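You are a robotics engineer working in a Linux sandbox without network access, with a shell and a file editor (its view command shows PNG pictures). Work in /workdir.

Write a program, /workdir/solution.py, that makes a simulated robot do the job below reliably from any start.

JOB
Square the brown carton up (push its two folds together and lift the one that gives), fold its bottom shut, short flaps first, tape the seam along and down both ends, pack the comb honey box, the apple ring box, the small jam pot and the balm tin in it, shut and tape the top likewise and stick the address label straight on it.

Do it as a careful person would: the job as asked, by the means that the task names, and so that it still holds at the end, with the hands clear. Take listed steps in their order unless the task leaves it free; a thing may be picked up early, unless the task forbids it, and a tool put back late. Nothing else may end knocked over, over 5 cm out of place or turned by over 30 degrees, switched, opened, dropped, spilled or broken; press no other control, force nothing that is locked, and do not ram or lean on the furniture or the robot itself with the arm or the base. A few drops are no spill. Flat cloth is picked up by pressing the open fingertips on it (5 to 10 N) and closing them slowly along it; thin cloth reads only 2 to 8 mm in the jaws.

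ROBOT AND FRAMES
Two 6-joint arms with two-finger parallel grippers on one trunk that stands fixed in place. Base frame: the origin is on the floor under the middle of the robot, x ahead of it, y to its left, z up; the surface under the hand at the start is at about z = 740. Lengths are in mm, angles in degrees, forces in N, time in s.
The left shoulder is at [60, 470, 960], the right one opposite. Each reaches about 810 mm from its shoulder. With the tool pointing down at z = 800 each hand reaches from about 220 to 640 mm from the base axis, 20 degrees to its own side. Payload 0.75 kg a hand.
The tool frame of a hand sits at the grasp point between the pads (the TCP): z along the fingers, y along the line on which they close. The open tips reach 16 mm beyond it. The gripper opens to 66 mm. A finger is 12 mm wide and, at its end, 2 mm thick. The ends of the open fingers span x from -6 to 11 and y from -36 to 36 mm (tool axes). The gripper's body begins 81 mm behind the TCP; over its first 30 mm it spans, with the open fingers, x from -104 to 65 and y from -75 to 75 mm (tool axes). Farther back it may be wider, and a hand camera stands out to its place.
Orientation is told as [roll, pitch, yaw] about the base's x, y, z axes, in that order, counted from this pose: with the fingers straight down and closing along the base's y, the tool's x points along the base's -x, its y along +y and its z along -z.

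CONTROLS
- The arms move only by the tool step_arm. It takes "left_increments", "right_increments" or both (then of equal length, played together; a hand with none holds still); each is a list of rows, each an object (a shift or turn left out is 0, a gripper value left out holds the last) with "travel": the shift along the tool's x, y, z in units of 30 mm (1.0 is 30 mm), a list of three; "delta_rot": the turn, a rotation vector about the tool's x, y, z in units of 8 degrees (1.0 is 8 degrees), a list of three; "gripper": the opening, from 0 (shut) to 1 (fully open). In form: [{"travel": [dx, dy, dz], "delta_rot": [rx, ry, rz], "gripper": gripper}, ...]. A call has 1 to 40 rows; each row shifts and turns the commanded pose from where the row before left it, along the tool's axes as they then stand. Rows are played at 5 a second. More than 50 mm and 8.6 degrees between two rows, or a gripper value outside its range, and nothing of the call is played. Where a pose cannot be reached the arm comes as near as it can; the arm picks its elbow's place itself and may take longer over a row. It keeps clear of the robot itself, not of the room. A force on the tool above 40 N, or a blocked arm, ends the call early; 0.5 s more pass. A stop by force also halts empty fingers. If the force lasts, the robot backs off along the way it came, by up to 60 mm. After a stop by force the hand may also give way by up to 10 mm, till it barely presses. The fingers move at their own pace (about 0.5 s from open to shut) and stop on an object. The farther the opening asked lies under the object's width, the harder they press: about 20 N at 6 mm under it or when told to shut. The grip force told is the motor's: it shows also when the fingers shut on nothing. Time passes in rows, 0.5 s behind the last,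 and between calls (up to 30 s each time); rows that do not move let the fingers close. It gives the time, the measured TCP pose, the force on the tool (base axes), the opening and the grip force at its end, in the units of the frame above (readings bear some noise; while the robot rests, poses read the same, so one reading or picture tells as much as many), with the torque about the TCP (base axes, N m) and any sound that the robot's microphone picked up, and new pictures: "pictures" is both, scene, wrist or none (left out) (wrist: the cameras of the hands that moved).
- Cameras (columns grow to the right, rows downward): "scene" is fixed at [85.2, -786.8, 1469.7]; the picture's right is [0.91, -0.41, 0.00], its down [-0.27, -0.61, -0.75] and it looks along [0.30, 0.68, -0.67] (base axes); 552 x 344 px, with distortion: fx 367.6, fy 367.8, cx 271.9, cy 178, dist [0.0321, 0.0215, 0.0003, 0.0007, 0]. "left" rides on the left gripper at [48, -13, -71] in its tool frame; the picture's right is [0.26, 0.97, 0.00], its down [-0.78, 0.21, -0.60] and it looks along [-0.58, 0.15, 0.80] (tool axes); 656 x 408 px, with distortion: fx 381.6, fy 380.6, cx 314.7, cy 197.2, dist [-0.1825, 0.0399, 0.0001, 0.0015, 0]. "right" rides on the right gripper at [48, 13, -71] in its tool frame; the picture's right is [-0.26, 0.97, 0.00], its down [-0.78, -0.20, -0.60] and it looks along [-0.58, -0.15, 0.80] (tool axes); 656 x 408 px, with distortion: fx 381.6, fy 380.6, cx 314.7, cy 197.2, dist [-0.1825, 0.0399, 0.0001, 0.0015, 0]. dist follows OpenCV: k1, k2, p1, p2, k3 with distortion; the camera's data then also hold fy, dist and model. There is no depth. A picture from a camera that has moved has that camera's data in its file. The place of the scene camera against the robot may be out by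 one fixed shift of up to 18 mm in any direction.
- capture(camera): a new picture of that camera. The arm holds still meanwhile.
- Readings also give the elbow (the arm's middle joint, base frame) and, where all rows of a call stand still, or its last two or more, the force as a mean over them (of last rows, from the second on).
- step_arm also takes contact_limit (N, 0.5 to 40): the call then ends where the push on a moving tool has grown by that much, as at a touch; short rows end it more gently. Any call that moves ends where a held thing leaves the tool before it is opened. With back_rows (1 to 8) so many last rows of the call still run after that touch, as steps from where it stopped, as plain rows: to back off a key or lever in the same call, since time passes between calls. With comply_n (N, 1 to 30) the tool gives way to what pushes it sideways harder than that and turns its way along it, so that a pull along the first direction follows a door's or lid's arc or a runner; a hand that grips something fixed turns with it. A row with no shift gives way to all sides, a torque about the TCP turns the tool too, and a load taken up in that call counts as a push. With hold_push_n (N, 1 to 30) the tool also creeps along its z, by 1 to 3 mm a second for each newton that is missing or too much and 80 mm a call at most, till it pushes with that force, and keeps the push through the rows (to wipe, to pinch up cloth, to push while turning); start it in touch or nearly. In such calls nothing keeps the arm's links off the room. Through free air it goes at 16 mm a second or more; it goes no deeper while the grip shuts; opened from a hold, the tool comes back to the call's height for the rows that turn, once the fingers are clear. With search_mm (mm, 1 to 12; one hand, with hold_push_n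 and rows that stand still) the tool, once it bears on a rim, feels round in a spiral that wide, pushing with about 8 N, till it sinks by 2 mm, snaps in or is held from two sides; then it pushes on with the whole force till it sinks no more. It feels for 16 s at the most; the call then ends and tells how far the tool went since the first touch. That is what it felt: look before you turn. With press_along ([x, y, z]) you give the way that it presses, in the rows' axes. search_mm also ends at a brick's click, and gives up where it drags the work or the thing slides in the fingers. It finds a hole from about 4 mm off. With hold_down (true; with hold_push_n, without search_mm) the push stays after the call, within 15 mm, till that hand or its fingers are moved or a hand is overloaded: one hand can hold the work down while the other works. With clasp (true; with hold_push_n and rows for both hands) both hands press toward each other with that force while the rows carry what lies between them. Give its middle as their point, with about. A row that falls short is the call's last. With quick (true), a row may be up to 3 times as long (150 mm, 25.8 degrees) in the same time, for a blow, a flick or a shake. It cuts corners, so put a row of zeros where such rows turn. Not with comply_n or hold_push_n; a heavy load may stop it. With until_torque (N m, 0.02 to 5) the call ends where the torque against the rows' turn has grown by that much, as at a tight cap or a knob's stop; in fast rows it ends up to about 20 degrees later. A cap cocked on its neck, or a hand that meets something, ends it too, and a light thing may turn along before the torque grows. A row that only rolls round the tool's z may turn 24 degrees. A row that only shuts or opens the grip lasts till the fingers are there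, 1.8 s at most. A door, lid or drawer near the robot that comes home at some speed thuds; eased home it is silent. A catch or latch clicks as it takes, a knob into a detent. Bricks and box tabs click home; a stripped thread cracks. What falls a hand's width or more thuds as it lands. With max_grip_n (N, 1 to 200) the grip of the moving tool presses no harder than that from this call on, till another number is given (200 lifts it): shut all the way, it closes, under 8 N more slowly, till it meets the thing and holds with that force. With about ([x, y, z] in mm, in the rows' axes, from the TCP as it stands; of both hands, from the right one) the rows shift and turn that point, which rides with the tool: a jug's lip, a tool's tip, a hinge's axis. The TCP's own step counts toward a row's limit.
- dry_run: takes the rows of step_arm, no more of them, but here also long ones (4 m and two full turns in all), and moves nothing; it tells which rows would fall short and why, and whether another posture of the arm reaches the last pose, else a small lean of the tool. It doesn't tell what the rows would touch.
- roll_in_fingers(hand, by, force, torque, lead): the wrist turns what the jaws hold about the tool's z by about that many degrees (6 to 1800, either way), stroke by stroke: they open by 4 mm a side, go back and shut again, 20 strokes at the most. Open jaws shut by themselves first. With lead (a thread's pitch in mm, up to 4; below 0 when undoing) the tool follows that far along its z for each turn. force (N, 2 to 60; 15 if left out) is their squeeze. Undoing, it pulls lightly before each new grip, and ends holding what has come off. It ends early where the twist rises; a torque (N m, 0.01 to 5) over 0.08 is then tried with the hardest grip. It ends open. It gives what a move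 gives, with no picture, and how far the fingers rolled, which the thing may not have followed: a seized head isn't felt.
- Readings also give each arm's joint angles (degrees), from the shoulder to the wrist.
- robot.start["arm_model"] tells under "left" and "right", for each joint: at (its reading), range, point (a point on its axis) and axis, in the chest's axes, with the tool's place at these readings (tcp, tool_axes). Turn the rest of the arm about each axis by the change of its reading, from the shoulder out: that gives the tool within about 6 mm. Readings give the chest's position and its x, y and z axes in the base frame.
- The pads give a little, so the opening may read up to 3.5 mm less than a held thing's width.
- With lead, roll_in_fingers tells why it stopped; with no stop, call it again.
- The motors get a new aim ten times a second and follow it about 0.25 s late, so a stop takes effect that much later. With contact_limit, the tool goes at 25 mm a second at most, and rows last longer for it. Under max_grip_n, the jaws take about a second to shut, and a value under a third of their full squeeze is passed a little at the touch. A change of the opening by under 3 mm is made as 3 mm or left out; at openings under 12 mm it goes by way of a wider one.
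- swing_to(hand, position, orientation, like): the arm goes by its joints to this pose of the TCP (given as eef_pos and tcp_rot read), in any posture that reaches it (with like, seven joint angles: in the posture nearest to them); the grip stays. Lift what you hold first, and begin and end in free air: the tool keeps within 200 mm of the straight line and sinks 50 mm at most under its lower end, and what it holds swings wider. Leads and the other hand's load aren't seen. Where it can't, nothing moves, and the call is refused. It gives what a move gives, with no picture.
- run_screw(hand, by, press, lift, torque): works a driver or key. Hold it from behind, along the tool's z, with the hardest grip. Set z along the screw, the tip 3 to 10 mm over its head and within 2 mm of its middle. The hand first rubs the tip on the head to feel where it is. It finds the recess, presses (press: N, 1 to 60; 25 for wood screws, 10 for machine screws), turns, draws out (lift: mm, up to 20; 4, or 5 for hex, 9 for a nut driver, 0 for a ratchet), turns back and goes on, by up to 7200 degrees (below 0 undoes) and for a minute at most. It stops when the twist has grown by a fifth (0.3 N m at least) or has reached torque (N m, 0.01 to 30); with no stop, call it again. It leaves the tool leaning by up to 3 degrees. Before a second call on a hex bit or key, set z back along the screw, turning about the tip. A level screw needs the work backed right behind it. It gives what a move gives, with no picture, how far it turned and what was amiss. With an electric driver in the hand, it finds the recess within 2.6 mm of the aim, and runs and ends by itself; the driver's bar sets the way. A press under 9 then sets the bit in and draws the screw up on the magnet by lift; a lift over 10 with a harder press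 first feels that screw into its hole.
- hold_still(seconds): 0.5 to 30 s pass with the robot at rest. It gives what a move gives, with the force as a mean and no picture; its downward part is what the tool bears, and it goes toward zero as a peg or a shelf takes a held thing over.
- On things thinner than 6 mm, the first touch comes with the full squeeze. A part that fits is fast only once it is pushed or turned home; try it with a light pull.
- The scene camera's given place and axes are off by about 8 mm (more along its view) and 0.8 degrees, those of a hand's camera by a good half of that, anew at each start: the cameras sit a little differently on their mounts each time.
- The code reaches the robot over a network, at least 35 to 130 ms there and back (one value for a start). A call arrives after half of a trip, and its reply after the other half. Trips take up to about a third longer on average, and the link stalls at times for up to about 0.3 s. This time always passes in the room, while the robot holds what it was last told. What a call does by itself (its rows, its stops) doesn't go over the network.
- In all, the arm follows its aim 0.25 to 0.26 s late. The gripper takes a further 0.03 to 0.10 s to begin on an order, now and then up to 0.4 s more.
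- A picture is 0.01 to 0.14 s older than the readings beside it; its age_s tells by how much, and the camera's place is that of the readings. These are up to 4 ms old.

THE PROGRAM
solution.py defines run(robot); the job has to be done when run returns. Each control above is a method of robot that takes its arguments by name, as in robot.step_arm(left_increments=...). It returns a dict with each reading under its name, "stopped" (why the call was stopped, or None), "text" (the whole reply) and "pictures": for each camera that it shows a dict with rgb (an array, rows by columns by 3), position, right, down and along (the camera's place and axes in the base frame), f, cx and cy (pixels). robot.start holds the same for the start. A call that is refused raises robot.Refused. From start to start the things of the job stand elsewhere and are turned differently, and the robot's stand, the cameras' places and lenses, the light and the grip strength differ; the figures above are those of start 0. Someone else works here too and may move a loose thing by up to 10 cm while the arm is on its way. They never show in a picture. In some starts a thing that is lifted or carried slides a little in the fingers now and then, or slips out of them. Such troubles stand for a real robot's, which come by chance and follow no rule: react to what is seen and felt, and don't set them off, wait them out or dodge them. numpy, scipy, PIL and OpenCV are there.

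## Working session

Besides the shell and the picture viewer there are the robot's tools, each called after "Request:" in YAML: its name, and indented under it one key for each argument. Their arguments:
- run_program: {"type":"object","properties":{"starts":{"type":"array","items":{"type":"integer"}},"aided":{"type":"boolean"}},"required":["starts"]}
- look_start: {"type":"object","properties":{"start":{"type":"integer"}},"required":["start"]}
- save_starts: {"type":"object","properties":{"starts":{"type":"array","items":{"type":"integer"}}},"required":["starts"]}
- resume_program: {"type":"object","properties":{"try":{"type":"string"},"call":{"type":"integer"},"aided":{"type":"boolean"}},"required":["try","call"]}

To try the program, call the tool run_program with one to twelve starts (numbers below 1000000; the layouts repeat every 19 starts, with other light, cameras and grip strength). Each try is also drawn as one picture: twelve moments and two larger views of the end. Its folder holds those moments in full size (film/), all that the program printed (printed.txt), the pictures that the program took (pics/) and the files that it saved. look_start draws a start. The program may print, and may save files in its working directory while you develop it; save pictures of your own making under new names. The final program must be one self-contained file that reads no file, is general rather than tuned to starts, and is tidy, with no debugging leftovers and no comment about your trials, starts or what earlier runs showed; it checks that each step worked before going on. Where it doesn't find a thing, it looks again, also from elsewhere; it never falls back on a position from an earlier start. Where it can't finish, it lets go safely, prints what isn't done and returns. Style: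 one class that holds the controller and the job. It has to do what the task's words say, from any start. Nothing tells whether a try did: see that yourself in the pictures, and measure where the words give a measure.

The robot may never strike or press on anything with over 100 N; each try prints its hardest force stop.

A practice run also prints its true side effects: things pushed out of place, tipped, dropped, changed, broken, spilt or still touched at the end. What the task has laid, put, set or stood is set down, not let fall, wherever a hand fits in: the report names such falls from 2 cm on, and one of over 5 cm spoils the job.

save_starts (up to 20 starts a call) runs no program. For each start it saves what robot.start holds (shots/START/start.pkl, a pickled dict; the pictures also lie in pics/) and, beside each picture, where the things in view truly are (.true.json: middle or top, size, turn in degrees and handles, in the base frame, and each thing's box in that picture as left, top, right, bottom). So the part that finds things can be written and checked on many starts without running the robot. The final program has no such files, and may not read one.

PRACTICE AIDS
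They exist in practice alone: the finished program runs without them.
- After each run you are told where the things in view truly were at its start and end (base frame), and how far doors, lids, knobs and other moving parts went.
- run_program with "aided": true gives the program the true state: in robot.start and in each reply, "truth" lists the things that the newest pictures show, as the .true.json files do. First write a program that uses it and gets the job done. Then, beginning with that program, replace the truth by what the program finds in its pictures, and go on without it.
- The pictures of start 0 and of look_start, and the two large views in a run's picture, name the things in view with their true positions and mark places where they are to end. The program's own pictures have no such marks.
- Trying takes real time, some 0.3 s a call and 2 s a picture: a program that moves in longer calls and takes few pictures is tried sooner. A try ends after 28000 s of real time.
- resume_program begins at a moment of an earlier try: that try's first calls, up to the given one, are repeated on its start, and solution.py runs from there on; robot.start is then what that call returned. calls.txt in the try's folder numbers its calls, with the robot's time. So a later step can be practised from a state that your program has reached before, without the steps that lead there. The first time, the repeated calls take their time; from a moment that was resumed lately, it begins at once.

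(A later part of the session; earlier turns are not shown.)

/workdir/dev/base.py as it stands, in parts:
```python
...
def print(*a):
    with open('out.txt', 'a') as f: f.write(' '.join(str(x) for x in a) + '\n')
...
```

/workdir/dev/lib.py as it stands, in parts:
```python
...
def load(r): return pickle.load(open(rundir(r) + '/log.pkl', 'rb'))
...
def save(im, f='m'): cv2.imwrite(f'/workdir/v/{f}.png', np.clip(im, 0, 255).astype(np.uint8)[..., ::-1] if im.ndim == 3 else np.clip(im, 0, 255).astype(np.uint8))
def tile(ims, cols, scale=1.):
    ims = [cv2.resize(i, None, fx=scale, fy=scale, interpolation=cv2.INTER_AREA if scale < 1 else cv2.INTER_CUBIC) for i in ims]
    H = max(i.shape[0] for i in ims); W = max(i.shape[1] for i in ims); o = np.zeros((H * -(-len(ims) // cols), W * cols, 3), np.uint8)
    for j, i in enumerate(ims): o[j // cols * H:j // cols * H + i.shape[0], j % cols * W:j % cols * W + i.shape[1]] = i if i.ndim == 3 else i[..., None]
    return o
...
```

```bash
cd /workdir/runs; for k in 52 74 120 122 123 124 42; do echo "--- $k"; grep -v "^  File\|^    \|^== \|carton \[\|gun in hand\|keeps" 073_start$k/out.txt | cut -c1-260; done
```

```text
--- 52
flat [316.4 -221.6 -62.4]
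  #79 stood g 2.6
  shut_flaps room 4 [-27, 0]
  #123 reach [374 -203] -68 58
  #126 find tape gun 0.51 [443 -631 -168] err [68 31 6]
  #136 aim [2 0 6] [-1 -5 -0] seen [57 24 105] true [60 25 103] [52 90 51 90]
  lags -3,3,5 12,3,6r 7,1,2 6,9,15rrr -3,2,2rrr -7,-1,2r -19,6,21 -12,11,34 -10,15,35 -6,8,8SrS -2,2,2 -3,3,1
  tape 31 31 32 32 32 32 32 32 31 31 31 31 33 32 22 21
  #177 find tape gun 0.51 [448 -639 -170] err [68 30 4]
  #187 dropped 1
  #190 recover handle 0.68 normal 0.37 [318 -646 -33] h [230 -609] true c[319 -633 800] h[230 -598 807] yaw-21.0 tilt90
  turn_gun_over room -23 [-20, 0, 100]
GAME FAILED 1 there is no room to turn gun over
--- 74
flat [318.8 -242.9 -61.5]
  #63 stood g 2.5
  shut_flaps room 6 [-27, 0]
  #108 reach [367 -188] -71 44
  #111 find tape gun 0.51 [516 -596 -172] err [61 28 0]
  #121 aim [-2 2 10] [-0 -4 1] seen [52 23 100] true [58 25 95] [54 90 51 90]
  lags -4,1,2 12,1,4r 9,-1,0 6,7,14rrr -2,-2,-0rrr -10,-1,-10 -7,0,11SrS -8,2,13 -9,1,12 -8,3,14 -2,-0,-0 -3,0,3
  tape 1 30 31 32 32 32 32 32 31 31 31 33 0 30 28 25
  #158 reach [366 -186] -70 44
  #161 find tape gun 0.51 [527 -599 -172] err [62 28 2]
  #171 aim [2 2 9] [0 -3 1] seen [53 19 106] true [57 19 102] [90 90 90 90]
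  lags -1,2,5 13,1,4r 9,-3,0 7,7,14rrr -1,-2,2rrr -8,-4,-4 -8,-3,-2 -7,2,12S -1,-1,0rS -4,1,2
  tape 2 30 31 32 32 32 32 32 31 31 31 34 1 29 27 25
  #205 reach [365 -187] -71 43
  #208 find tape gun 0.51 [534 -604 -174] err [62 26 0]
  #220 recover handle 0.61 normal 0.66 [511 -631 23] h [431 -683] true c[440 -663 769] h[362 -717 769] yaw24.0 tilt0
  #220 LOST tape gun
  #220 aim False []
  #223 find tape gun 0.50 [492 -668 127] err [52 -5 -77]
  #232 recover handle 0.94 normal 0.90 [445 -661 26] h [368 -717] true c[441 -666 769] h[364 -721 769] yaw25.0 tilt0
  #232 LOST tape gun
  #232 aim False []
  #235 find tape gun 0.50 [493 -671 127] err [52 -5 -78]
  #246 aim [1 2 9] [0 -3 1] seen [51 20 106] true [55 23 102] [90 90 90 90]
  lags -1,3,3 12,2,4rr 8,0,1 8,8,13rrr -1,-2,0rrr -10,-2,-6 -9,-2,-5 -9,-2,-2S 0,-1,-2 -2,2,-0
  tape 1 31 31 31 31 32 32 32 32 31 31 34 -0 30 27 25
FAILED the tape does not stick
  #289 find tape gun 0.49 [500 -671 126] err [51 -6 -78]
  #299 dropped 2
  #305 recover handle 0.89 normal 0.44 [258 -650 68] h [239 -744] true c[286 -666 767] h[235 -744 761] yaw67.0 tilt175
  #321 turned (20, 0, 80) g21.8 | g0 true c[260 -662 767] h[204 -738 761] yaw65.0 tilt175 g65.9
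  #322 recover handle 0.63 normal 0.37 [268 -634 51] h [222 -718] true c[257 -661 767] h[199 -737 761] yaw64.0 tilt174
  #334 turned (20, 0, 80) g24.7 | g22 true c[446 -366 773] h[447 -461 763] yaw80.0 tilt6 g66.1
  #335 recover handle 0.81 normal 0.40 [439 -568 -103] h [444 -473] true c[446 -369 769] h[447 -464 769] yaw81.0 tilt0
  CRUTCH normal
  #338 find tape gun 0.53 [445 -370 82] err [-1 -1 1]
  #349 find tape gun 0.50 [505 -623 119] err [51 -13 -77]
  #359 dropped 1
  #361 recover handle 0.79 normal 0.56 [440 -574 82] h [444 -669] true c[439 -560 817] h[416 -633 873] yaw72.0 tilt90
  #367 turned (20, 0, 80) g0.0
GAME FAILED 1 the right arm cannot reach [439 -705 782]
--- 120
flat [361.7 -199.2 -96.5]
  #47 stood g 2.6
  shut_flaps room 5 [-27, 0]
  #91 reach [363 -191] -70 48
  #94 find tape gun 0.50 [477 -650 -178] err [65 20 2]
  #104 aim [-1 1 3] [0 -5 0] seen [56 18 100] true [59 21 97] [52 90 53 90]
  lags -4,2,3 16,3,7rr 11,-2,-0r 9,9,15rrr -3,-2,-1rrr -12,-4,-8r -10,-2,-5r -11,-0,-6S -2,-0,-2 -7,-0,2
  tape 30 30 30 31 31 31 31 31 30 30 31 31 30 28 25 23
  #154 turned (0, 0, 80) g21.8 | g0 true c[422 -685 769] h[329 -700 769] yaw-1.0 tilt0 g66.0
  #155 recover handle 0.64 normal 0.74 [422 -681 -1] h [328 -696] true c[422 -685 769] h[329 -700 769] yaw-1.0 tilt0
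  #158 find tape gun 0.51 [487 -668 -180] err [65 17 2]
  #167 dropped 0
  #169 recover handle 0.55 normal 0.41 [482 -708 -101] h [483 -612] true c[488 -659 767] h[496 -565 761] yaw-83.0 tilt176
  #183 turned (20, 0, 80) g21.8 | g22 true c[450 -379 773] h[451 -474 763] yaw80.0 tilt6 g66.0
  #184 recover handle 0.84 normal 0.40 [442 -575 -104] h [448 -480] true c[451 -382 769] h[452 -477 769] yaw80.0 tilt0
  CRUTCH normal
  #187 find tape gun 0.53 [450 -385 81] err [-1 -3 2]
  #200 find tape gun 0.51 [506 -621 115] err [48 -15 -80]
  #209 dropped 2
  #212 recover handle 0.59 normal 0.42 [322 -590 19] h [239 -637] true c[275 -636 789] h[182 -656 772] yaw12.0 tilt90
  turn_gun_over room -4 [-20, 180, 60]
#218 643s R[215 -655 786] e[0 0 0] F[-5 2 -1] g66 STOP stopped in row 5 (right hand): the force on the tool passed its limit at 51 N (the readings are from after the
  #223 turned (-20, 180, 60) g44.7 | g38 true c[273 -624 794] h[182 -653 779] yaw12.0 tilt59 g66.0
  #224 recover handle 0.76 normal 0.80 [297 -629 2] h [204 -649] true c[281 -632 769] h[187 -651 769] yaw1.0 tilt0
  gun back true c[407 -670 769] h[314 -687 769] yaw0.0 tilt0 [408 -670 0]
--- 122
flat [367.6 -170.2 -70.9]
  #14 find balm tin 0.86 [428 207 88] err [-5 -1 -0]
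  #16 find tape gun 0.51 [501 -507 5] err [3 0 2]
  #24 find tape gun 0.76 [383 -634 6] err [5 0 1]
  #57 stood g 2.4
  shut_flaps room 5 [-27, 0]
  #104 reach [370 -202] -71 51
  #105 find tape gun 0.81 [383 -634 6] err [5 0 1]
  #107 find tape gun 0.44 [447 -609 -172] err [69 25 3]
  #119 aim [0 -0 2] [-0 -1 -1] seen [61 5 101] true [60 4 101] [54 90 51 90]
  lags -3,1,2 18,2,5rr 12,-0,-0 6,7,13rrr -3,-0,-1rrr -12,-2,-7r -11,-2,-4 -11,-1,-4S -1,-2,-3 -4,-0,-2
  tape 27 29 30 30 31 31 32 31 31 31 31 31 35 0 23 21
  #152 reach [369 -202] -71 51
  #153 find tape gun 0.80 [389 -634 6] err [5 2 -0]
  #155 find tape gun 0.44 [454 -608 -172] err [70 28 2]
  #165 aim [1 0 1] [0 -1 -1] seen [63 2 101] true [63 3 100] [90 90 90 90]
  lags -1,1,2 16,3,6rr 10,-1,-0 4,8,13rrr -4,-1,-0rrr -19,-3,-10r -18,-4,-6rr -16,-0,6rS -3,-2,-4 -6,0,-1
  #192 recover handle 0.91 normal 0.87 [447 -632 -14] h [352 -626] true c[438 -635 769] h[344 -626 769] yaw-15.0 tilt0
  #192 LOST tape gun
  tape 28 29 30 31 31 31 32 31 31 31 30 31 36 36 23 21
  #200 find tape gun 0.75 [443 -634 -15] err [5 1 1]
  #202 find tape gun 0.44 [515 -630 166] err [77 5 2]
  #211 dropped 2
GAME FAILED 2 the tape gun is nowhere to be seen
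--- 123
flat [352 -145.1 -89.9]
  #47 stood g 2.6
  shut_flaps room 5 [-27, 0]
  #92 reach [367 -188] -70 46
  #100 find tape gun 0.46 [434 -598 108] err [48 -22 -82]
  #111 aim [-3 -1 6] [-0 0 -0] seen [61 5 98] true [59 6 99] [55 90 50 90]
  lags -2,3,2 13,2,5rr 9,-0,0r 4,7,11rrr -3,-2,-2rrr -9,-1,-6 -7,-2,-4 -8,4,4SrS -2,-1,-2 -3,-0,0
  tape 32 32 32 32 33 32 33 32 31 31 31 31 29 29 25 21
  #159 turned (0, 0, 80) g21.8 | g22 true c[488 -336 767] h[455 -425 761] yaw80.0 tilt176 g66.0
  #160 recover handle 0.66 normal 0.35 [425 -567 -108] h [438 -472] true c[488 -336 767] h[454 -424 761] yaw80.0 tilt176
  #171 turned (20, 0, 80) g23.1 | g22 true c[480 -359 768] h[446 -448 765] yaw80.0 tilt178 g66.0
  #172 recover handle 0.73 normal 0.38 [425 -574 -106] h [435 -479] true c[479 -360 767] h[446 -448 761] yaw80.0 tilt176
  #185 turned (20, 0, 80) g22.4 | g22 true c[478 -374 768] h[444 -463 765] yaw80.0 tilt178 g66.0
  #186 recover handle 0.78 normal 0.38 [425 -582 -106] h [435 -487] true c[477 -375 767] h[444 -463 761] yaw80.0 tilt176
  #200 turned (20, 0, 80) g22.7 | g22 true c[477 -383 768] h[443 -472 765] yaw79.0 tilt178 g66.0
  #201 recover handle 0.78 normal 0.38 [419 -591 -105] h [427 -496] true c[472 -385 767] h[437 -473 761] yaw79.0 tilt176
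  #215 turned (20, 0, 80) g22.7 | g22 true c[477 -386 768] h[443 -475 764] yaw80.0 tilt178 g66.0
--- 124
flat [442.4 -115.4 -96.4]
  #14 find leaflet 0.62 [471 180 38] err [-103 419 41]
  #16 find tape gun 0.52 [362 -502 6] err [1 0 2]
  #61 stood g 2.3
  shut_flaps room 5 [-27, 0]
  #109 reach [370 -188] -68 51
  #112 find tape gun 0.48 [444 -612 -178] err [69 21 -4]
  #122 aim [-3 -0 4] [-1 -2 -1] seen [63 13 99] true [62 13 101] [53 90 52 90]
  lags -1,3,2 19,2,5rr 14,-2,-1r 4,6,10rrr -2,-0,-1rrr -10,-2,-1r -17,7,26 -10,1,5rSrS -3,0,-3 -3,1,1
  tape 30 31 32 32 32 32 32 32 32 31 31 32 33 32 20 18
  #162 find tape gun 0.49 [448 -616 -178] err [69 22 -3]
  #172 dropped 1
  #174 recover handle 0.84 normal 0.66 [499 -586 80] h [499 -682] true c[477 -601 789] h[492 -693 772] yaw101.0 tilt90
  CRUTCH not normal
  #181 turned (20, 0, 80) g38.4
GAME FAILED 1 the right arm cannot reach [493 -717 784]
--- 42
flat [349.3 -29.3 -79.7]
  #16 find tape gun 0.54 [414 -434 17] err [-3 1 2]
  #25 find tape gun 0.81 [405 -607 15] err [-5 1 -1]
  #57 stood g 2.7
  shut_flaps room 5 [-27, 0]
  #117 reach [369 -203] -69 56
  #118 find tape gun 0.85 [405 -607 15] err [-5 1 -1]
  #120 find tape gun 0.50 [469 -569 -164] err [59 39 -0]
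  #129 aim [-2 1 -3] [-1 -2 -1] seen [61 5 99] true [60 4 98] [53 90 51 90]
  lags -2,1,1 12,3,6 14,4,6r 10,0,-0r 9,8,13rrr -2,-2,-2rrr -7,-2,-5 -5,-2,-3 -4,-1,-4 -3,-1,-3 -4,-1,-2 -1,-1,-5 -2,1,1S
  tape 11 31 32 32 32 32 32 32 32 31 31 31 0 -0 25 23
  #167 reach [363 -197] -68 56
  #168 find tape gun 0.93 [419 -603 15] err [-6 1 -0]
  #170 find tape gun 0.48 [484 -567 -164] err [59 37 1]
  #181 aim [-2 2 1] [-1 -2 -0] seen [59 6 97] true [61 8 97] [90 90 90 90]
  lags 0,1,2 12,2,5 13,3,6 15,4,7rr 10,1,3r 8,7,13rrr -3,-0,0rrr -7,-1,-4 -6,-1,-2 -9,5,7SrS -1,-1,-3 -2,1,-1
  tape 31 32 32 32 32 32 32 32 32 31 31 32 0 32 25 24
  #218 reach [363 -195] -68 54
  #219 find tape gun 0.93 [427 -604 14] err [-5 1 -0]
  #221 find tape gun 0.49 [492 -568 -165] err [60 37 1]
  #232 aim [-3 1 -0] [-0 -2 -1] seen [61 9 98] true [59 10 99] [90 90 90 90]
  lags -1,2,2 11,3,4 12,3,5r 9,-0,1 7,8,12rrr -2,-1,-1rrr -6,-2,-4 -5,-2,-4 -7,5,6SrS -1,-1,-2 -3,0,1
  tape 31 32 32 32 32 32 32 32 32 31 31 32 0 31 25 23
The tape may not reach down both ends.
  #285 turned (0, 0, 80) g21.8 | g22 true c[490 -341 767] h[457 -430 761] yaw80.0 tilt176 g65.7
  #286 recover handle 0.66 normal 0.35 [426 -571 -107] h [437 -476] true c[489 -341 767] h[456 -429 761] yaw79.0 tilt176
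  #298 turned (20, 0, 80) g22.3 | g22 true c[481 -360 768] h[449 -449 766] yaw80.0 tilt178 g65.9
  #299 recover handle 0.72 normal 0.37 [425 -579 -105] h [433 -484] true c[480 -360 767] h[448 -449 761] yaw80.0 tilt176
  #314 turned (20, 0, 80) g22.3 | g0 true c[448 -380 767] h[404 -464 761] yaw72.0 tilt176 g65.9
  #317 recover handle 0.63 normal 0.26 [326 -593 -120] h [358 -503] true c[442 -378 767] h[384 -452 761] yaw61.0 tilt176
  #329 turned (20, 0, 80) g22.3 | g22 true c[481 -352 768] h[448 -441 764] yaw79.0 tilt177 g65.9
  #330 recover handle 0.69 normal 0.36 [422 -577 -106] h [432 -482] true c[481 -353 767] h[448 -441 761] yaw80.0 tilt176
  #342 turned (20, 0, 80) g22.4 | g22 true c[479 -364 768] h[446 -452 764] yaw80.0 tilt178 g65.9
```

```bash
cd /workdir/runs; for k in 114 119 132; do echo "--- $k"; grep -v "^== \|carton \[\|gun in hand\|keeps\|find tape gun 0.[45]" 073_start$k/out.txt | cut -c1-220; done; cat ../dev/t76.py
```

```text
--- 114
flat [363.1 -192.3 -89.4]
  #45 stood g 2.5
  shut_flaps room 5 [-27, 0]
  #103 reach [375 -200] -69 53
  #115 aim [-2 1 4] [-1 -1 -1] seen [60 6 99] true [60 7 98] [54 90 52 90]
  lags -3,1,1 17,0,6rrr 13,-2,-1r 6,6,13rrr -3,-3,0rrr -13,-2,-6r -11,-2,-2r -11,-3,-2S -2,-1,-2 -4,-0,1
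  tape 29 30 30 31 31 31 32 32 32 31 31 32 29 28 24 23
  #176 stood g 2.5
  #198 stowed comb honey box True [-53 30 52] tilt 0
  #198 carry apple ring box 10 ('left', (295, 30, 40), (0, 0, -3))
  #232 stowed apple ring box True [57 27 54] tilt 0
  #232 carry small jam pot 10 ('left', (295, 15, 0), (330, 0, 0))
  #265 stowed small jam pot True [-42 26 -33] tilt 0
  #265 carry balm tin 10 ('left', (295, 15, 0), (345, 0, 0))
  #299 stowed balm tin True [37 32 -30] tilt 9
  crease_short_flaps room 5 [-17, 0]
  #332 reach [369 -200] -72 62
  #346 aim [-1 0 4] [-1 -1 -1] seen [61 4 98] true [61 5 98] [53 90 52 90]
  end_tape room 5 [54]
  lags -2,0,2 17,0,4rr 13,-3,-2r 3,7,12rrr -1,-2,0rrr -13,-4,-6r -10,-3,-2r -11,-5,-3rSrS -1,-3,-3 -3,-2,-0
  tape 29 29 30 31 31 32 32 32 32 32 32 35 26 25 23 22
  lay_label room 4 [0, 55, 0]
  label [0.9 0 ] true [3 -53 48] -0.4592808153979604 0
--- 119
flat [359.6 -145.2 -89.5]
  #43 stood g 2.6
  shut_flaps room 5 [-27, 0]
  #88 reach [368 -193] -71 47
  #102 recover handle 0.89 normal 0.90 [398 -580 10] h [308 -613] true c[398 -579 769] h[308 -613 769] yaw10.0 tilt0
  #102 LOST tape gun
  #102 aim False []
  #115 recover handle 0.86 normal 0.88 [394 -591 10] h [304 -624] true c[393 -591 769] h[304 -625 769] yaw9.0 tilt0
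  #115 LOST tape gun
  #115 aim False []
  #128 aim [-2 1 5] [-0 -1 -1] seen [59 10 99] true [59 10 100] [54 90 52 90]
  lags -4,3,2 16,2,6rr 12,-2,-2r 5,7,12rrr -1,-1,-0rrr -9,-2,-6 -8,-1,-8 -6,3,4SrS -3,1,-1 -4,1,0
  tape 30 30 31 31 32 32 32 32 31 31 31 31 31 31 26 25
  #180 stood g 2.4
  #187 carry comb honey box 3 ('left', (295, 0, 40), (0, 12, -3))
  #207 find comb honey box 0.54 [247 46 42] err [-0 -1 1]
  #209 not there: comb honey box
  #228 stowed comb honey box True [-53 30 53] tilt 0
  #228 carry apple ring box 10 ('left', (295, 30, 40), (180, 0, -3))
  #261 stowed apple ring box True [55 27 55] tilt 0
  #261 carry small jam pot 10 ('left', (295, 15, 0), (345, 0, 0))
  #295 stowed small jam pot True [-43 26 -30] tilt 0
  #295 carry balm tin 10 ('left', (295, 15, 0), (345, 0, 0))
  #329 stowed balm tin True [37 32 -27] tilt 9
  crease_short_flaps room 5 [-17, 0]
  #362 reach [366 -197] -71 63
  #375 aim [-1 1 11] [-1 -4 -0] seen [60 24 100] true [61 25 101] [55 90 51 90]
  lags -0,5,5 15,2,3rr 11,-3,-1r 4,8,11rrr -2,-0,-1rrr -14,-1,-2r 4,6,21r 7,9,23 5,12,23 4,12,22rr -2,1,-1rS -4,0,1
  tape 30 30 31 32 32 31 32 32 32 31 32 34 28 0 21 20
  #412 reach [370 -203] -70 68
  #426 recover handle 0.98 normal 0.94 [411 -597 11] h [322 -632] true c[409 -597 769] h[321 -632 769] yaw11.0 tilt0
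  #426 LOST tape gun
  #426 aim False []
  #438 aim [0 -0 4] [-0 -1 -0] seen [58 12 104] true [58 13 105] [90 90 90 90]
  lags -1,4,4 15,1,4rr 11,-2,-2 5,7,11rrr -2,-1,-1rrr -9,-2,-6 -9,-1,-3 -8,5,6SrS -3,-1,-2 -2,-1,-1
  tape 30 30 31 32 32 32 32 32 32 32 31 33 28 29 21 22
  #491 find label feeder 0.90 [501 95 0] err [-2 -6 -0]
  lay_label room 0 [0, 55, 0]
  label [0.9 -1 ] true [1 -53 42] -1.1355020641095308 0
--- 132
flat [354.3 -196.5 -90.3]
  #43 stood g 2.4
  shut_flaps room 5 [-27, 0]
  #89 reach [371 -203] -68 57
  #102 aim [-3 -4 4] [0 2 -0] seen [65 -4 100] true [64 -1 100] [54 90 52 90]
  lags -2,1,3 18,-0,5rrr 13,-2,-0r 7,6,12rrr -3,-1,-1rrr -19,-3,-11r -17,-3,-7r -17,-1,-4rS -1,-1,-2 -4,-0,1
  tape 28 29 30 31 31 31 32 32 31 31 31 32 29 27 22 20
  #159 stood g 2.4
  #187 stowed comb honey box True [-52 30 51] tilt 0
  #187 carry apple ring box 8 ('left', (295, 30, 40), (180, 12, -18))
  #201 LOST apple ring box
  #202 carry apple ring box 8 ('left', (295, 30, 40), (180, 12, -18))
  #215 LOST apple ring box
  #216 carry apple ring box 6 ('left', (295, 30, 40), (180, 24, -18))
#226 647s L[402 54 812] e[-2 -1 1] F[-6 4 -1] g66 STOP stopped in row 3 (left hand): the force on the tool passed its limit at 48 N (the readings are from after the 
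  #230 carry apple ring box 6 ('left', (295, 30, 40), (180, 24, -32))
  #254 not there: apple ring box
Traceback (most recent call last):
  File "solution.py", line 2169, in run
    try: exp(s)
         ~~~^^^
  File "solution.py", line 2356, in exp
    elif startno() in (114, 119, 132): steps(s)
                                       ~~~~~^^^
  File "solution.py", line 2217, in steps
    for n in STEPS[STEPS.index(first):STEPS.index(last) + 1]: getattr(s, n)(); s.mark(n)
                                                              ~~~~~~~~~~~~~^^
  File "solution.py", line 1927, in pack_goods
    self.insist(self.pack_good, name, end, lean)
    ~~~~~~~~~~~^^^^^^^^^^^^^^^^^^^^^^^^^^^^^^^^^
  File "solution.py", line 1999, in insist

from lib import *
# true roller path during taping, from the truth in each reply
from scipy.optimize import least_squares
for d in sorted(glob.glob('/workdir/runs/' + sys.argv[1])):
    D = pickle.load(open(d + '/log.pkl', 'rb')); o = ''
    for x in D['log']:
        T = x['T']; t = T.get('red tape gun'); r = x['rep']
        if not t or t['_n'] != x['n'] or 'right' not in x.get('tracks', []) or t['tilt'] < 70 or t['centre'][2] > 1075: continue
        a, b = T['left wall'], T['right wall']; u = unit(vec(*b['centre']) - a['centre']); org = (vec(*a['centre']) + b['centre']) / 2 + 51 * Z; Dk = np.column_stack([u, np.cross(Z, u), Z])
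        c, h = [(vec(*p) - org) @ Dk for p in (t['centre'], t['handles'][0])]; lean = np.degrees(np.arctan2(c[0] - h[0], h[2] - c[2])) - np.degrees(np.arctan2(17, 94))
        G = turn(Y, -lean) @ frame(-Y, x=-Z); o += f" {(c + G @ ROLLER).round().astype(int)}l{lean:.0f}g{r['right_grip_width']}" + ''.join(w[0] for w in (r.get('heard') or '').split(', ') if w)
    print(d[-11:], re.sub(' +', ' ', o).replace('[ ', '['))
```

```bash
cd /workdir/dev; cat > t86.py <<'E'
from lib import *
for d in sorted(glob.glob('/workdir/runs/' + sys.argv[1])):
    D = pickle.load(open(d + '/log.pkl', 'rb')); L = D['log']
    for i, x in enumerate(L):
        r = x['rep']
        if r.get('stopped') and 'held' in r['stopped'] or 'thud' in (r.get('heard') or ''):
            h = 'left' if 'left_increments' in x['kw'] else 'right'; p = L[i - 1]['rep']
            print(d[-11:], x['n'], h, x['kw'].get(h + '_increments'), (r.get('stopped') or '')[:70], r.get('heard'), p.get(h + '_eef_pos'), p.get(h + '_grip_width'), p.get(h + '_grasp_force'), '->', r.get(h + '_eef_pos'), r.get(h + '_grip_width'))
E
python3 t86.py "073_*"; python3 t76.py "073_start74"; python3 t76.py "073_start42";  python3 t76.py "073_start122"; python3 t76.py "073_start119"
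```

```text
73_start119 97 right 9 stopped in row 5 (right hand): the held thing left the tool; the comma None [348.2, -612.1, 767.2] 21.9 27.0 -> [348.3, -607.3, 841.0] 0.0
73_start119 110 right 9 stopped in row 6 (right hand): the held thing left the tool; the comma None [346.7, -615.2, 767.6] 21.8 26.9 -> [347.9, -610.7, 858.7] 0.0
73_start119 421 right 9 stopped in row 6 (right hand): the held thing left the tool; the comma None [362.3, -628.5, 768.4] 21.8 27.1 -> [365.1, -625.6, 850.2] 0.0
73_start120 145 right 27 stopped in row 8 (right hand): the held thing left the tool; the comma None [298.1, -686.4, 762.4] 21.8 32.5 -> [314.2, -684.1, 872.4] 0.0
73_start120 208 right 5  thud [457.8, -663.8, 1033.5] 21.8 32.7 -> [458.9, -664.1, 1034.8] 65.6
73_start122 86 right 9 stopped in row 9 (right hand): the held thing left the tool; the comma None [309.5, -286.2, 940.1] 38.0 0.1 -> [322.0, -281.6, 935.5] 14.4
73_start122 187 right 36 stopped in row 32 (right hand): the held thing left the tool; the comm thud [379.4, -209.2, 1261.5] 21.6 32.9 -> [380.6, -634.8, 883.7] 0.0
73_start122 210 right 5  thud, thud [410.7, -592.9, 1080.9] 21.6 33.2 -> [410.8, -593.0, 1087.6] 66.0
73_start124 90 right 9 stopped in row 7 (right hand): the held thing left the tool; the comma None [301.5, -264.7, 942.7] 38.2 0.0 -> [313.1, -261.3, 939.7] 13.0
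73_start132 71 right 9 stopped in row 9 (right hand): the held thing left the tool; the comma None [306.7, -288.3, 940.6] 37.5 0.1 -> [319.5, -282.9, 936.4] 14.0
073_start42 100 right 8 stopped in row 8 (right hand): the held thing left the tool; the comma None [319.0, -280.2, 941.8] 14.7 1.8 -> [324.1, -278.0, 938.6] 14.1
073_start42 305 right 24 stopped in row 8 (right hand): the held thing left the tool; the comma None [445.9, -450.7, 763.3] 22.3 21.1 -> [441.8, -463.5, 872.3] 0.0
073_start74 215 right 35 stopped in row 7 (right hand): the held thing left the tool; the comma None [424.6, -655.2, 881.1] 21.8 25.2 -> [499.8, -554.7, 977.5] 0.0
073_start74 227 right 9 stopped in row 5 (right hand): the held thing left the tool; the comma None [402.7, -705.9, 768.9] 21.8 24.6 -> [404.8, -704.1, 849.9] 0.0
073_start74 298 right 5  thud [441.1, -569.0, 1122.3] 21.8 24.5 -> [440.1, -569.7, 1129.5] 66.1
073_start74 312 right 29 stopped in row 8 (right hand): the held thing left the tool; the comma None [230.6, -776.2, 763.2] 21.8 25.1 -> [233.8, -763.1, 883.2] 0.0
073_start74  [154 -2 -33]l13g21.8 [158 -4 -34]l13g21.8 [159 -3 -33]l13g21.8 [160 -3 -35]l13g21.8 [137 -1 -33]l18g22.0r [136 -2 -10]l17g22.0 [-142 -1 -6]l41g21.8rrr [-135 -3 -21]l40g23.6 [-136 -5 -28]l39g23.8srs [-135 -3 -28]l36g23.8 [-140 -4 -27]l30g23.8 [-139 -4 -23]l26g23.8 [158 -3 -30]l13g21.8 [159 -3 -32]l13g21.8 [158 -4 -34]l13g21.8 [136 -3 -32]l18g22.0r [137 -4 -9]l17g22.0 [-141 -6 -3]l42g21.8rrr [-135 -10 -20]l44g23.9 [-135 -10 -43]l45g23.9 [-136 -8 -28]l36g23.6s [156 -2 -31]l13g21.8 [157 -4 -37]l13g21.8 [156 -4 -35]l13g21.8 [154 -2 -33]l13g21.8 [137 0 -32]l18g22.1rr [136 -2 -8]l17g22.1 [-143 -4 -5]l41g21.8rrr [-136 -8 -16]l42g23.2 [-134 -8 -41]l43g23.6 [-136 -6 -40]l37g23.6s [307 -219 -73]l-106g66.1t [306 -222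 -72]l-106g66.1 [306 -223 -72]l-106g66.1 [305 -225 -72]l-106g66.1 [304 -228 -72]l-106g66.1 [302 -230 -72]l-106g66.1 [302 -231 -72]l-106g66.1 [303 -231 -72]l-106g66.1 [303 -231 -72]l-106g66.1 [303 -232 -72]l-106g66.1 [304 -231 -72]l-106g21.8 [296 -246 -69]l-107g0.0 [296 -247 -72]l-106g0.0 [292 -252 -71]l-107g0.0 [293 -252 -71]l-107g0.0 [294 -252 -71]l-107g65.9 [293 -254 -71]l-107g65.9 [291 -256 -71]l-107g65.9 [290 -257 -71]l-107g65.9 [290 -257 -71]l-107g65.9 [290 -259 -71]l-107g65.9 [290 -258 -71]l-107g65.9 [294 -256 -71]l-107g24.7 [295 -127 -74]l-8g21.8 [245 -47 -79]l-3g21.8 [271 -104 16]l-104g21.8 [248 -78 -143]l-58g66.1 [247 -78 -144]l-57g66.1 [247 -77 -146]l-56g66.1 [247 -77 -146]l-56g66.1 [247 -77 -146]l-56g66.1 [247 -77 -146]l-56g66.1 [247 -77 -146]l-56g66.1 [247 -77 -146]l-56g66.1 [248 -80 -140]l-59g66.1 [248 -80 -139]l-59g0.0 [248 -80 -139]l-59g65.9 [130 33 -187]l-35g65.9
073_start42  [149 1 -30]l15g21.8 [149 0 -31]l15g21.8 [137 2 -26]l22g22.8 [138 3 -25]l25g23.2r [137 2 -4]l24g23.4r [-147 2 -14]l40g21.8rrr [-135 1 -26]l44g23.9 [-135 1 -53]l44g24.2 [-137 2 -53]l35g24.2 [-141 3 -51]l30g24.2 [-143 2 -48]l25g24.2 [155 0 -28]l16g21.8 [154 -1 -31]l16g21.8 [137 1 -26]l22g22.4 [136 1 -25]l24g23.0 [137 1 -21]l26g23.5rr [-148 -7 -4]l40g21.8rrr [-136 -9 -16]l45g23.7 [-135 -8 -41]l45g23.8 [-135 -6 -28]l38g23.1srs [150 0 -29]l15g21.8 [150 0 -32]l15g21.8 [137 1 -26]l22g22.7 [136 2 -25]l24g23.2r [137 1 -2]l24g23.2 [-152 -5 -6]l40g21.8rrr [-136 -7 -15]l45g23.2 [-134 -8 -42]l46g23.4 [-135 -6 -28]l39g22.8srs [237 -81 -94]l-21g21.8 [229 -15 -113]l-8g21.8 [148 -20 -70]l-107g21.8 [148 -20 -70]l-107g21.8 [147 -20 -70]l-107g65.7 [147 -20 -70]l-107g65.7 [147 -20 -70]l-107g65.7 [147 -20 -70]l-107g65.7 [147 -20 -70]l-107g65.7 [147 -20 -70]l-107g65.7 [147 -20 -69]l-108g22.3 [266 -111 -84]l-10g21.8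 [251 -101 -83]l-11g21.8 [150 -38 -79]l-103g21.8 [150 -38 -79]l-103g21.8 [156 -39 -70]l-107g65.9 [156 -39 -70]l-107g65.9 [156 -39 -70]l-107g65.9 [156 -39 -70]l-107g65.9 [156 -39 -70]l-107g65.9 [156 -39 -70]l-107g65.9 [156 -39 -70]l-107g65.9 [157 -40 -69]l-108g22.3 [159 -72 -66]l-109g0.0 [159 -72 -66]l-109g0.0 [157 -76 -66]l-109g0.0 [156 -77 -66]l-109g0.0 [161 -80 -54]l-115g65.9 [161 -80 -54]l-115g65.9 [161 -80 -54]l-115g65.9 [161 -80 -54]l-115g65.9 [161 -80 -54]l-115g65.9 [161 -80 -54]l-115g65.9 [161 -80 -54]l-115g65.9 [161 -80 -54]l-115g65.9 [161 -80 -54]l-115g65.9 [161 -79 -56]l-114g22.3 [268 -150 -94]l-6g21.8 [251 -101 -89]l-11g21.8 [147 -33 -74]l-105g21.8 [147 -33 -74]l-105g21.8 [152 -34 -70]l-107g65.9 [152 -34 -70]l-107g65.9 [152 -34 -70]l-107g65.9 [152 -34 -70]l-107g65.9 [152 -34 -70]l-107g65.9 [152 -34 -70]l-107g65.9 [152 -34 -70]l-107g65.9 [151 -34 -69]l-107g22.4 [264 -117 -77]l-11g21.8 [250 -101 -77]l-12g21.8 [156 -42 -74]l-105g21.8 [156 -42 -74]l-105g21.8 [159 -42 -70]l-107g65.9 [159 -42 -70]l-107g65.9 [159 -42 -70]l-107g65.9 [159 -42 -70]l-107g65.9
73_start122  [147 0 -30]l15g21.6 [151 -1 -32]l15g21.6 [136 1 -30]l19g22.0rr [135 1 -10]l18g22.0 [-151 0 -6]l40g21.6rrr [-135 -5 -13]l47g22.4r [-136 -6 -47]l47g22.4 [-138 -4 -48]l38g22.4s [150 -1 -30]l15g21.6 [152 -1 -32]l16g21.6 [135 -1 -30]l19g22.0rr [137 -3 -10]l19g22.0 [-149 -2 -5]l41g21.6rrr [-135 0 -4]l51g21.6r [-136 -2 -39]l51g21.6rr [-137 -2 -30]l43g21.6rs [304 -157 -48]l-7g21.6
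73_start119  [147 -1 -28]l15g21.8 [147 -3 -30]l15g21.8 [136 -1 -25]l21g22.3rr [136 -2 -5]l21g22.4r [-152 -3 -4]l40g21.8rrr [-136 -5 -12]l47g22.8 [-135 -5 -40]l47g22.8 [-134 -5 -27]l39g22.6srs [164 0 47]l27g21.8 [153 0 -25]l15g21.8 [151 -3 -32]l15g21.8 [146 -3 -32]l15g21.8 [151 -2 -30]l16g21.8 [136 0 -27]l21g22.1rr [136 -2 -4]l21g22.3r [10 -5 14]l17g21.9rrr [-146 -1 -1]l42g21.8rrr [-130 -2 8]l53g21.9r [-98 4 15]l65g24.0r [-89 6 14]l57g24.5 [-86 6 13]l53g24.8 [-81 5 14]l49g25.3rr [163 1 45]l27g21.8 [151 0 -26]l16g21.8 [152 -1 -30]l16g21.8 [136 1 -27]l22g22.3rr [135 -1 -7]l21g22.4 [12 -6 14]l18g21.9rrr [-149 -2 -4]l40g21.8rrr [-136 -6 -11]l46g23.0 [-136 -6 -36]l47g23.0 [-136 -4 -27]l39g23.0srs
```

```bash
cd /workdir/dev; rm -f ../v/m.png; ls ../runs/073_start42/c1[12]*  ../runs/073_start124/c17* ../runs/073_start52/c19* ../runs/073_start120/c21* | xargs -n1 basename | tr '\n' ' '; python3 - <<'E'
from lib import *
ims = [cv2.imread(f)[..., ::-1] for f in (sorted(glob.glob('/workdir/runs/073_start42/c118_right.png') + glob.glob('/workdir/runs/073_start42/c128_left.png') + glob.glob('/workdir/runs/073_start42/c127_left.png')+ glob.glob('/workdir/runs/073_start42/c129_scene.png')) + glob.glob('/workdir/runs/073_start124/c174_right.png'))]
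save(tile(ims, 2, 1.3))
E
```

```text
c211_right.png c212_right.png c174_right.png c115_left.png c116_right.png c117_scene.png c118_right.png c120_right.png c126_right.png c126_scene.png c128_left.png c129_scene.png c190_right.png 
```

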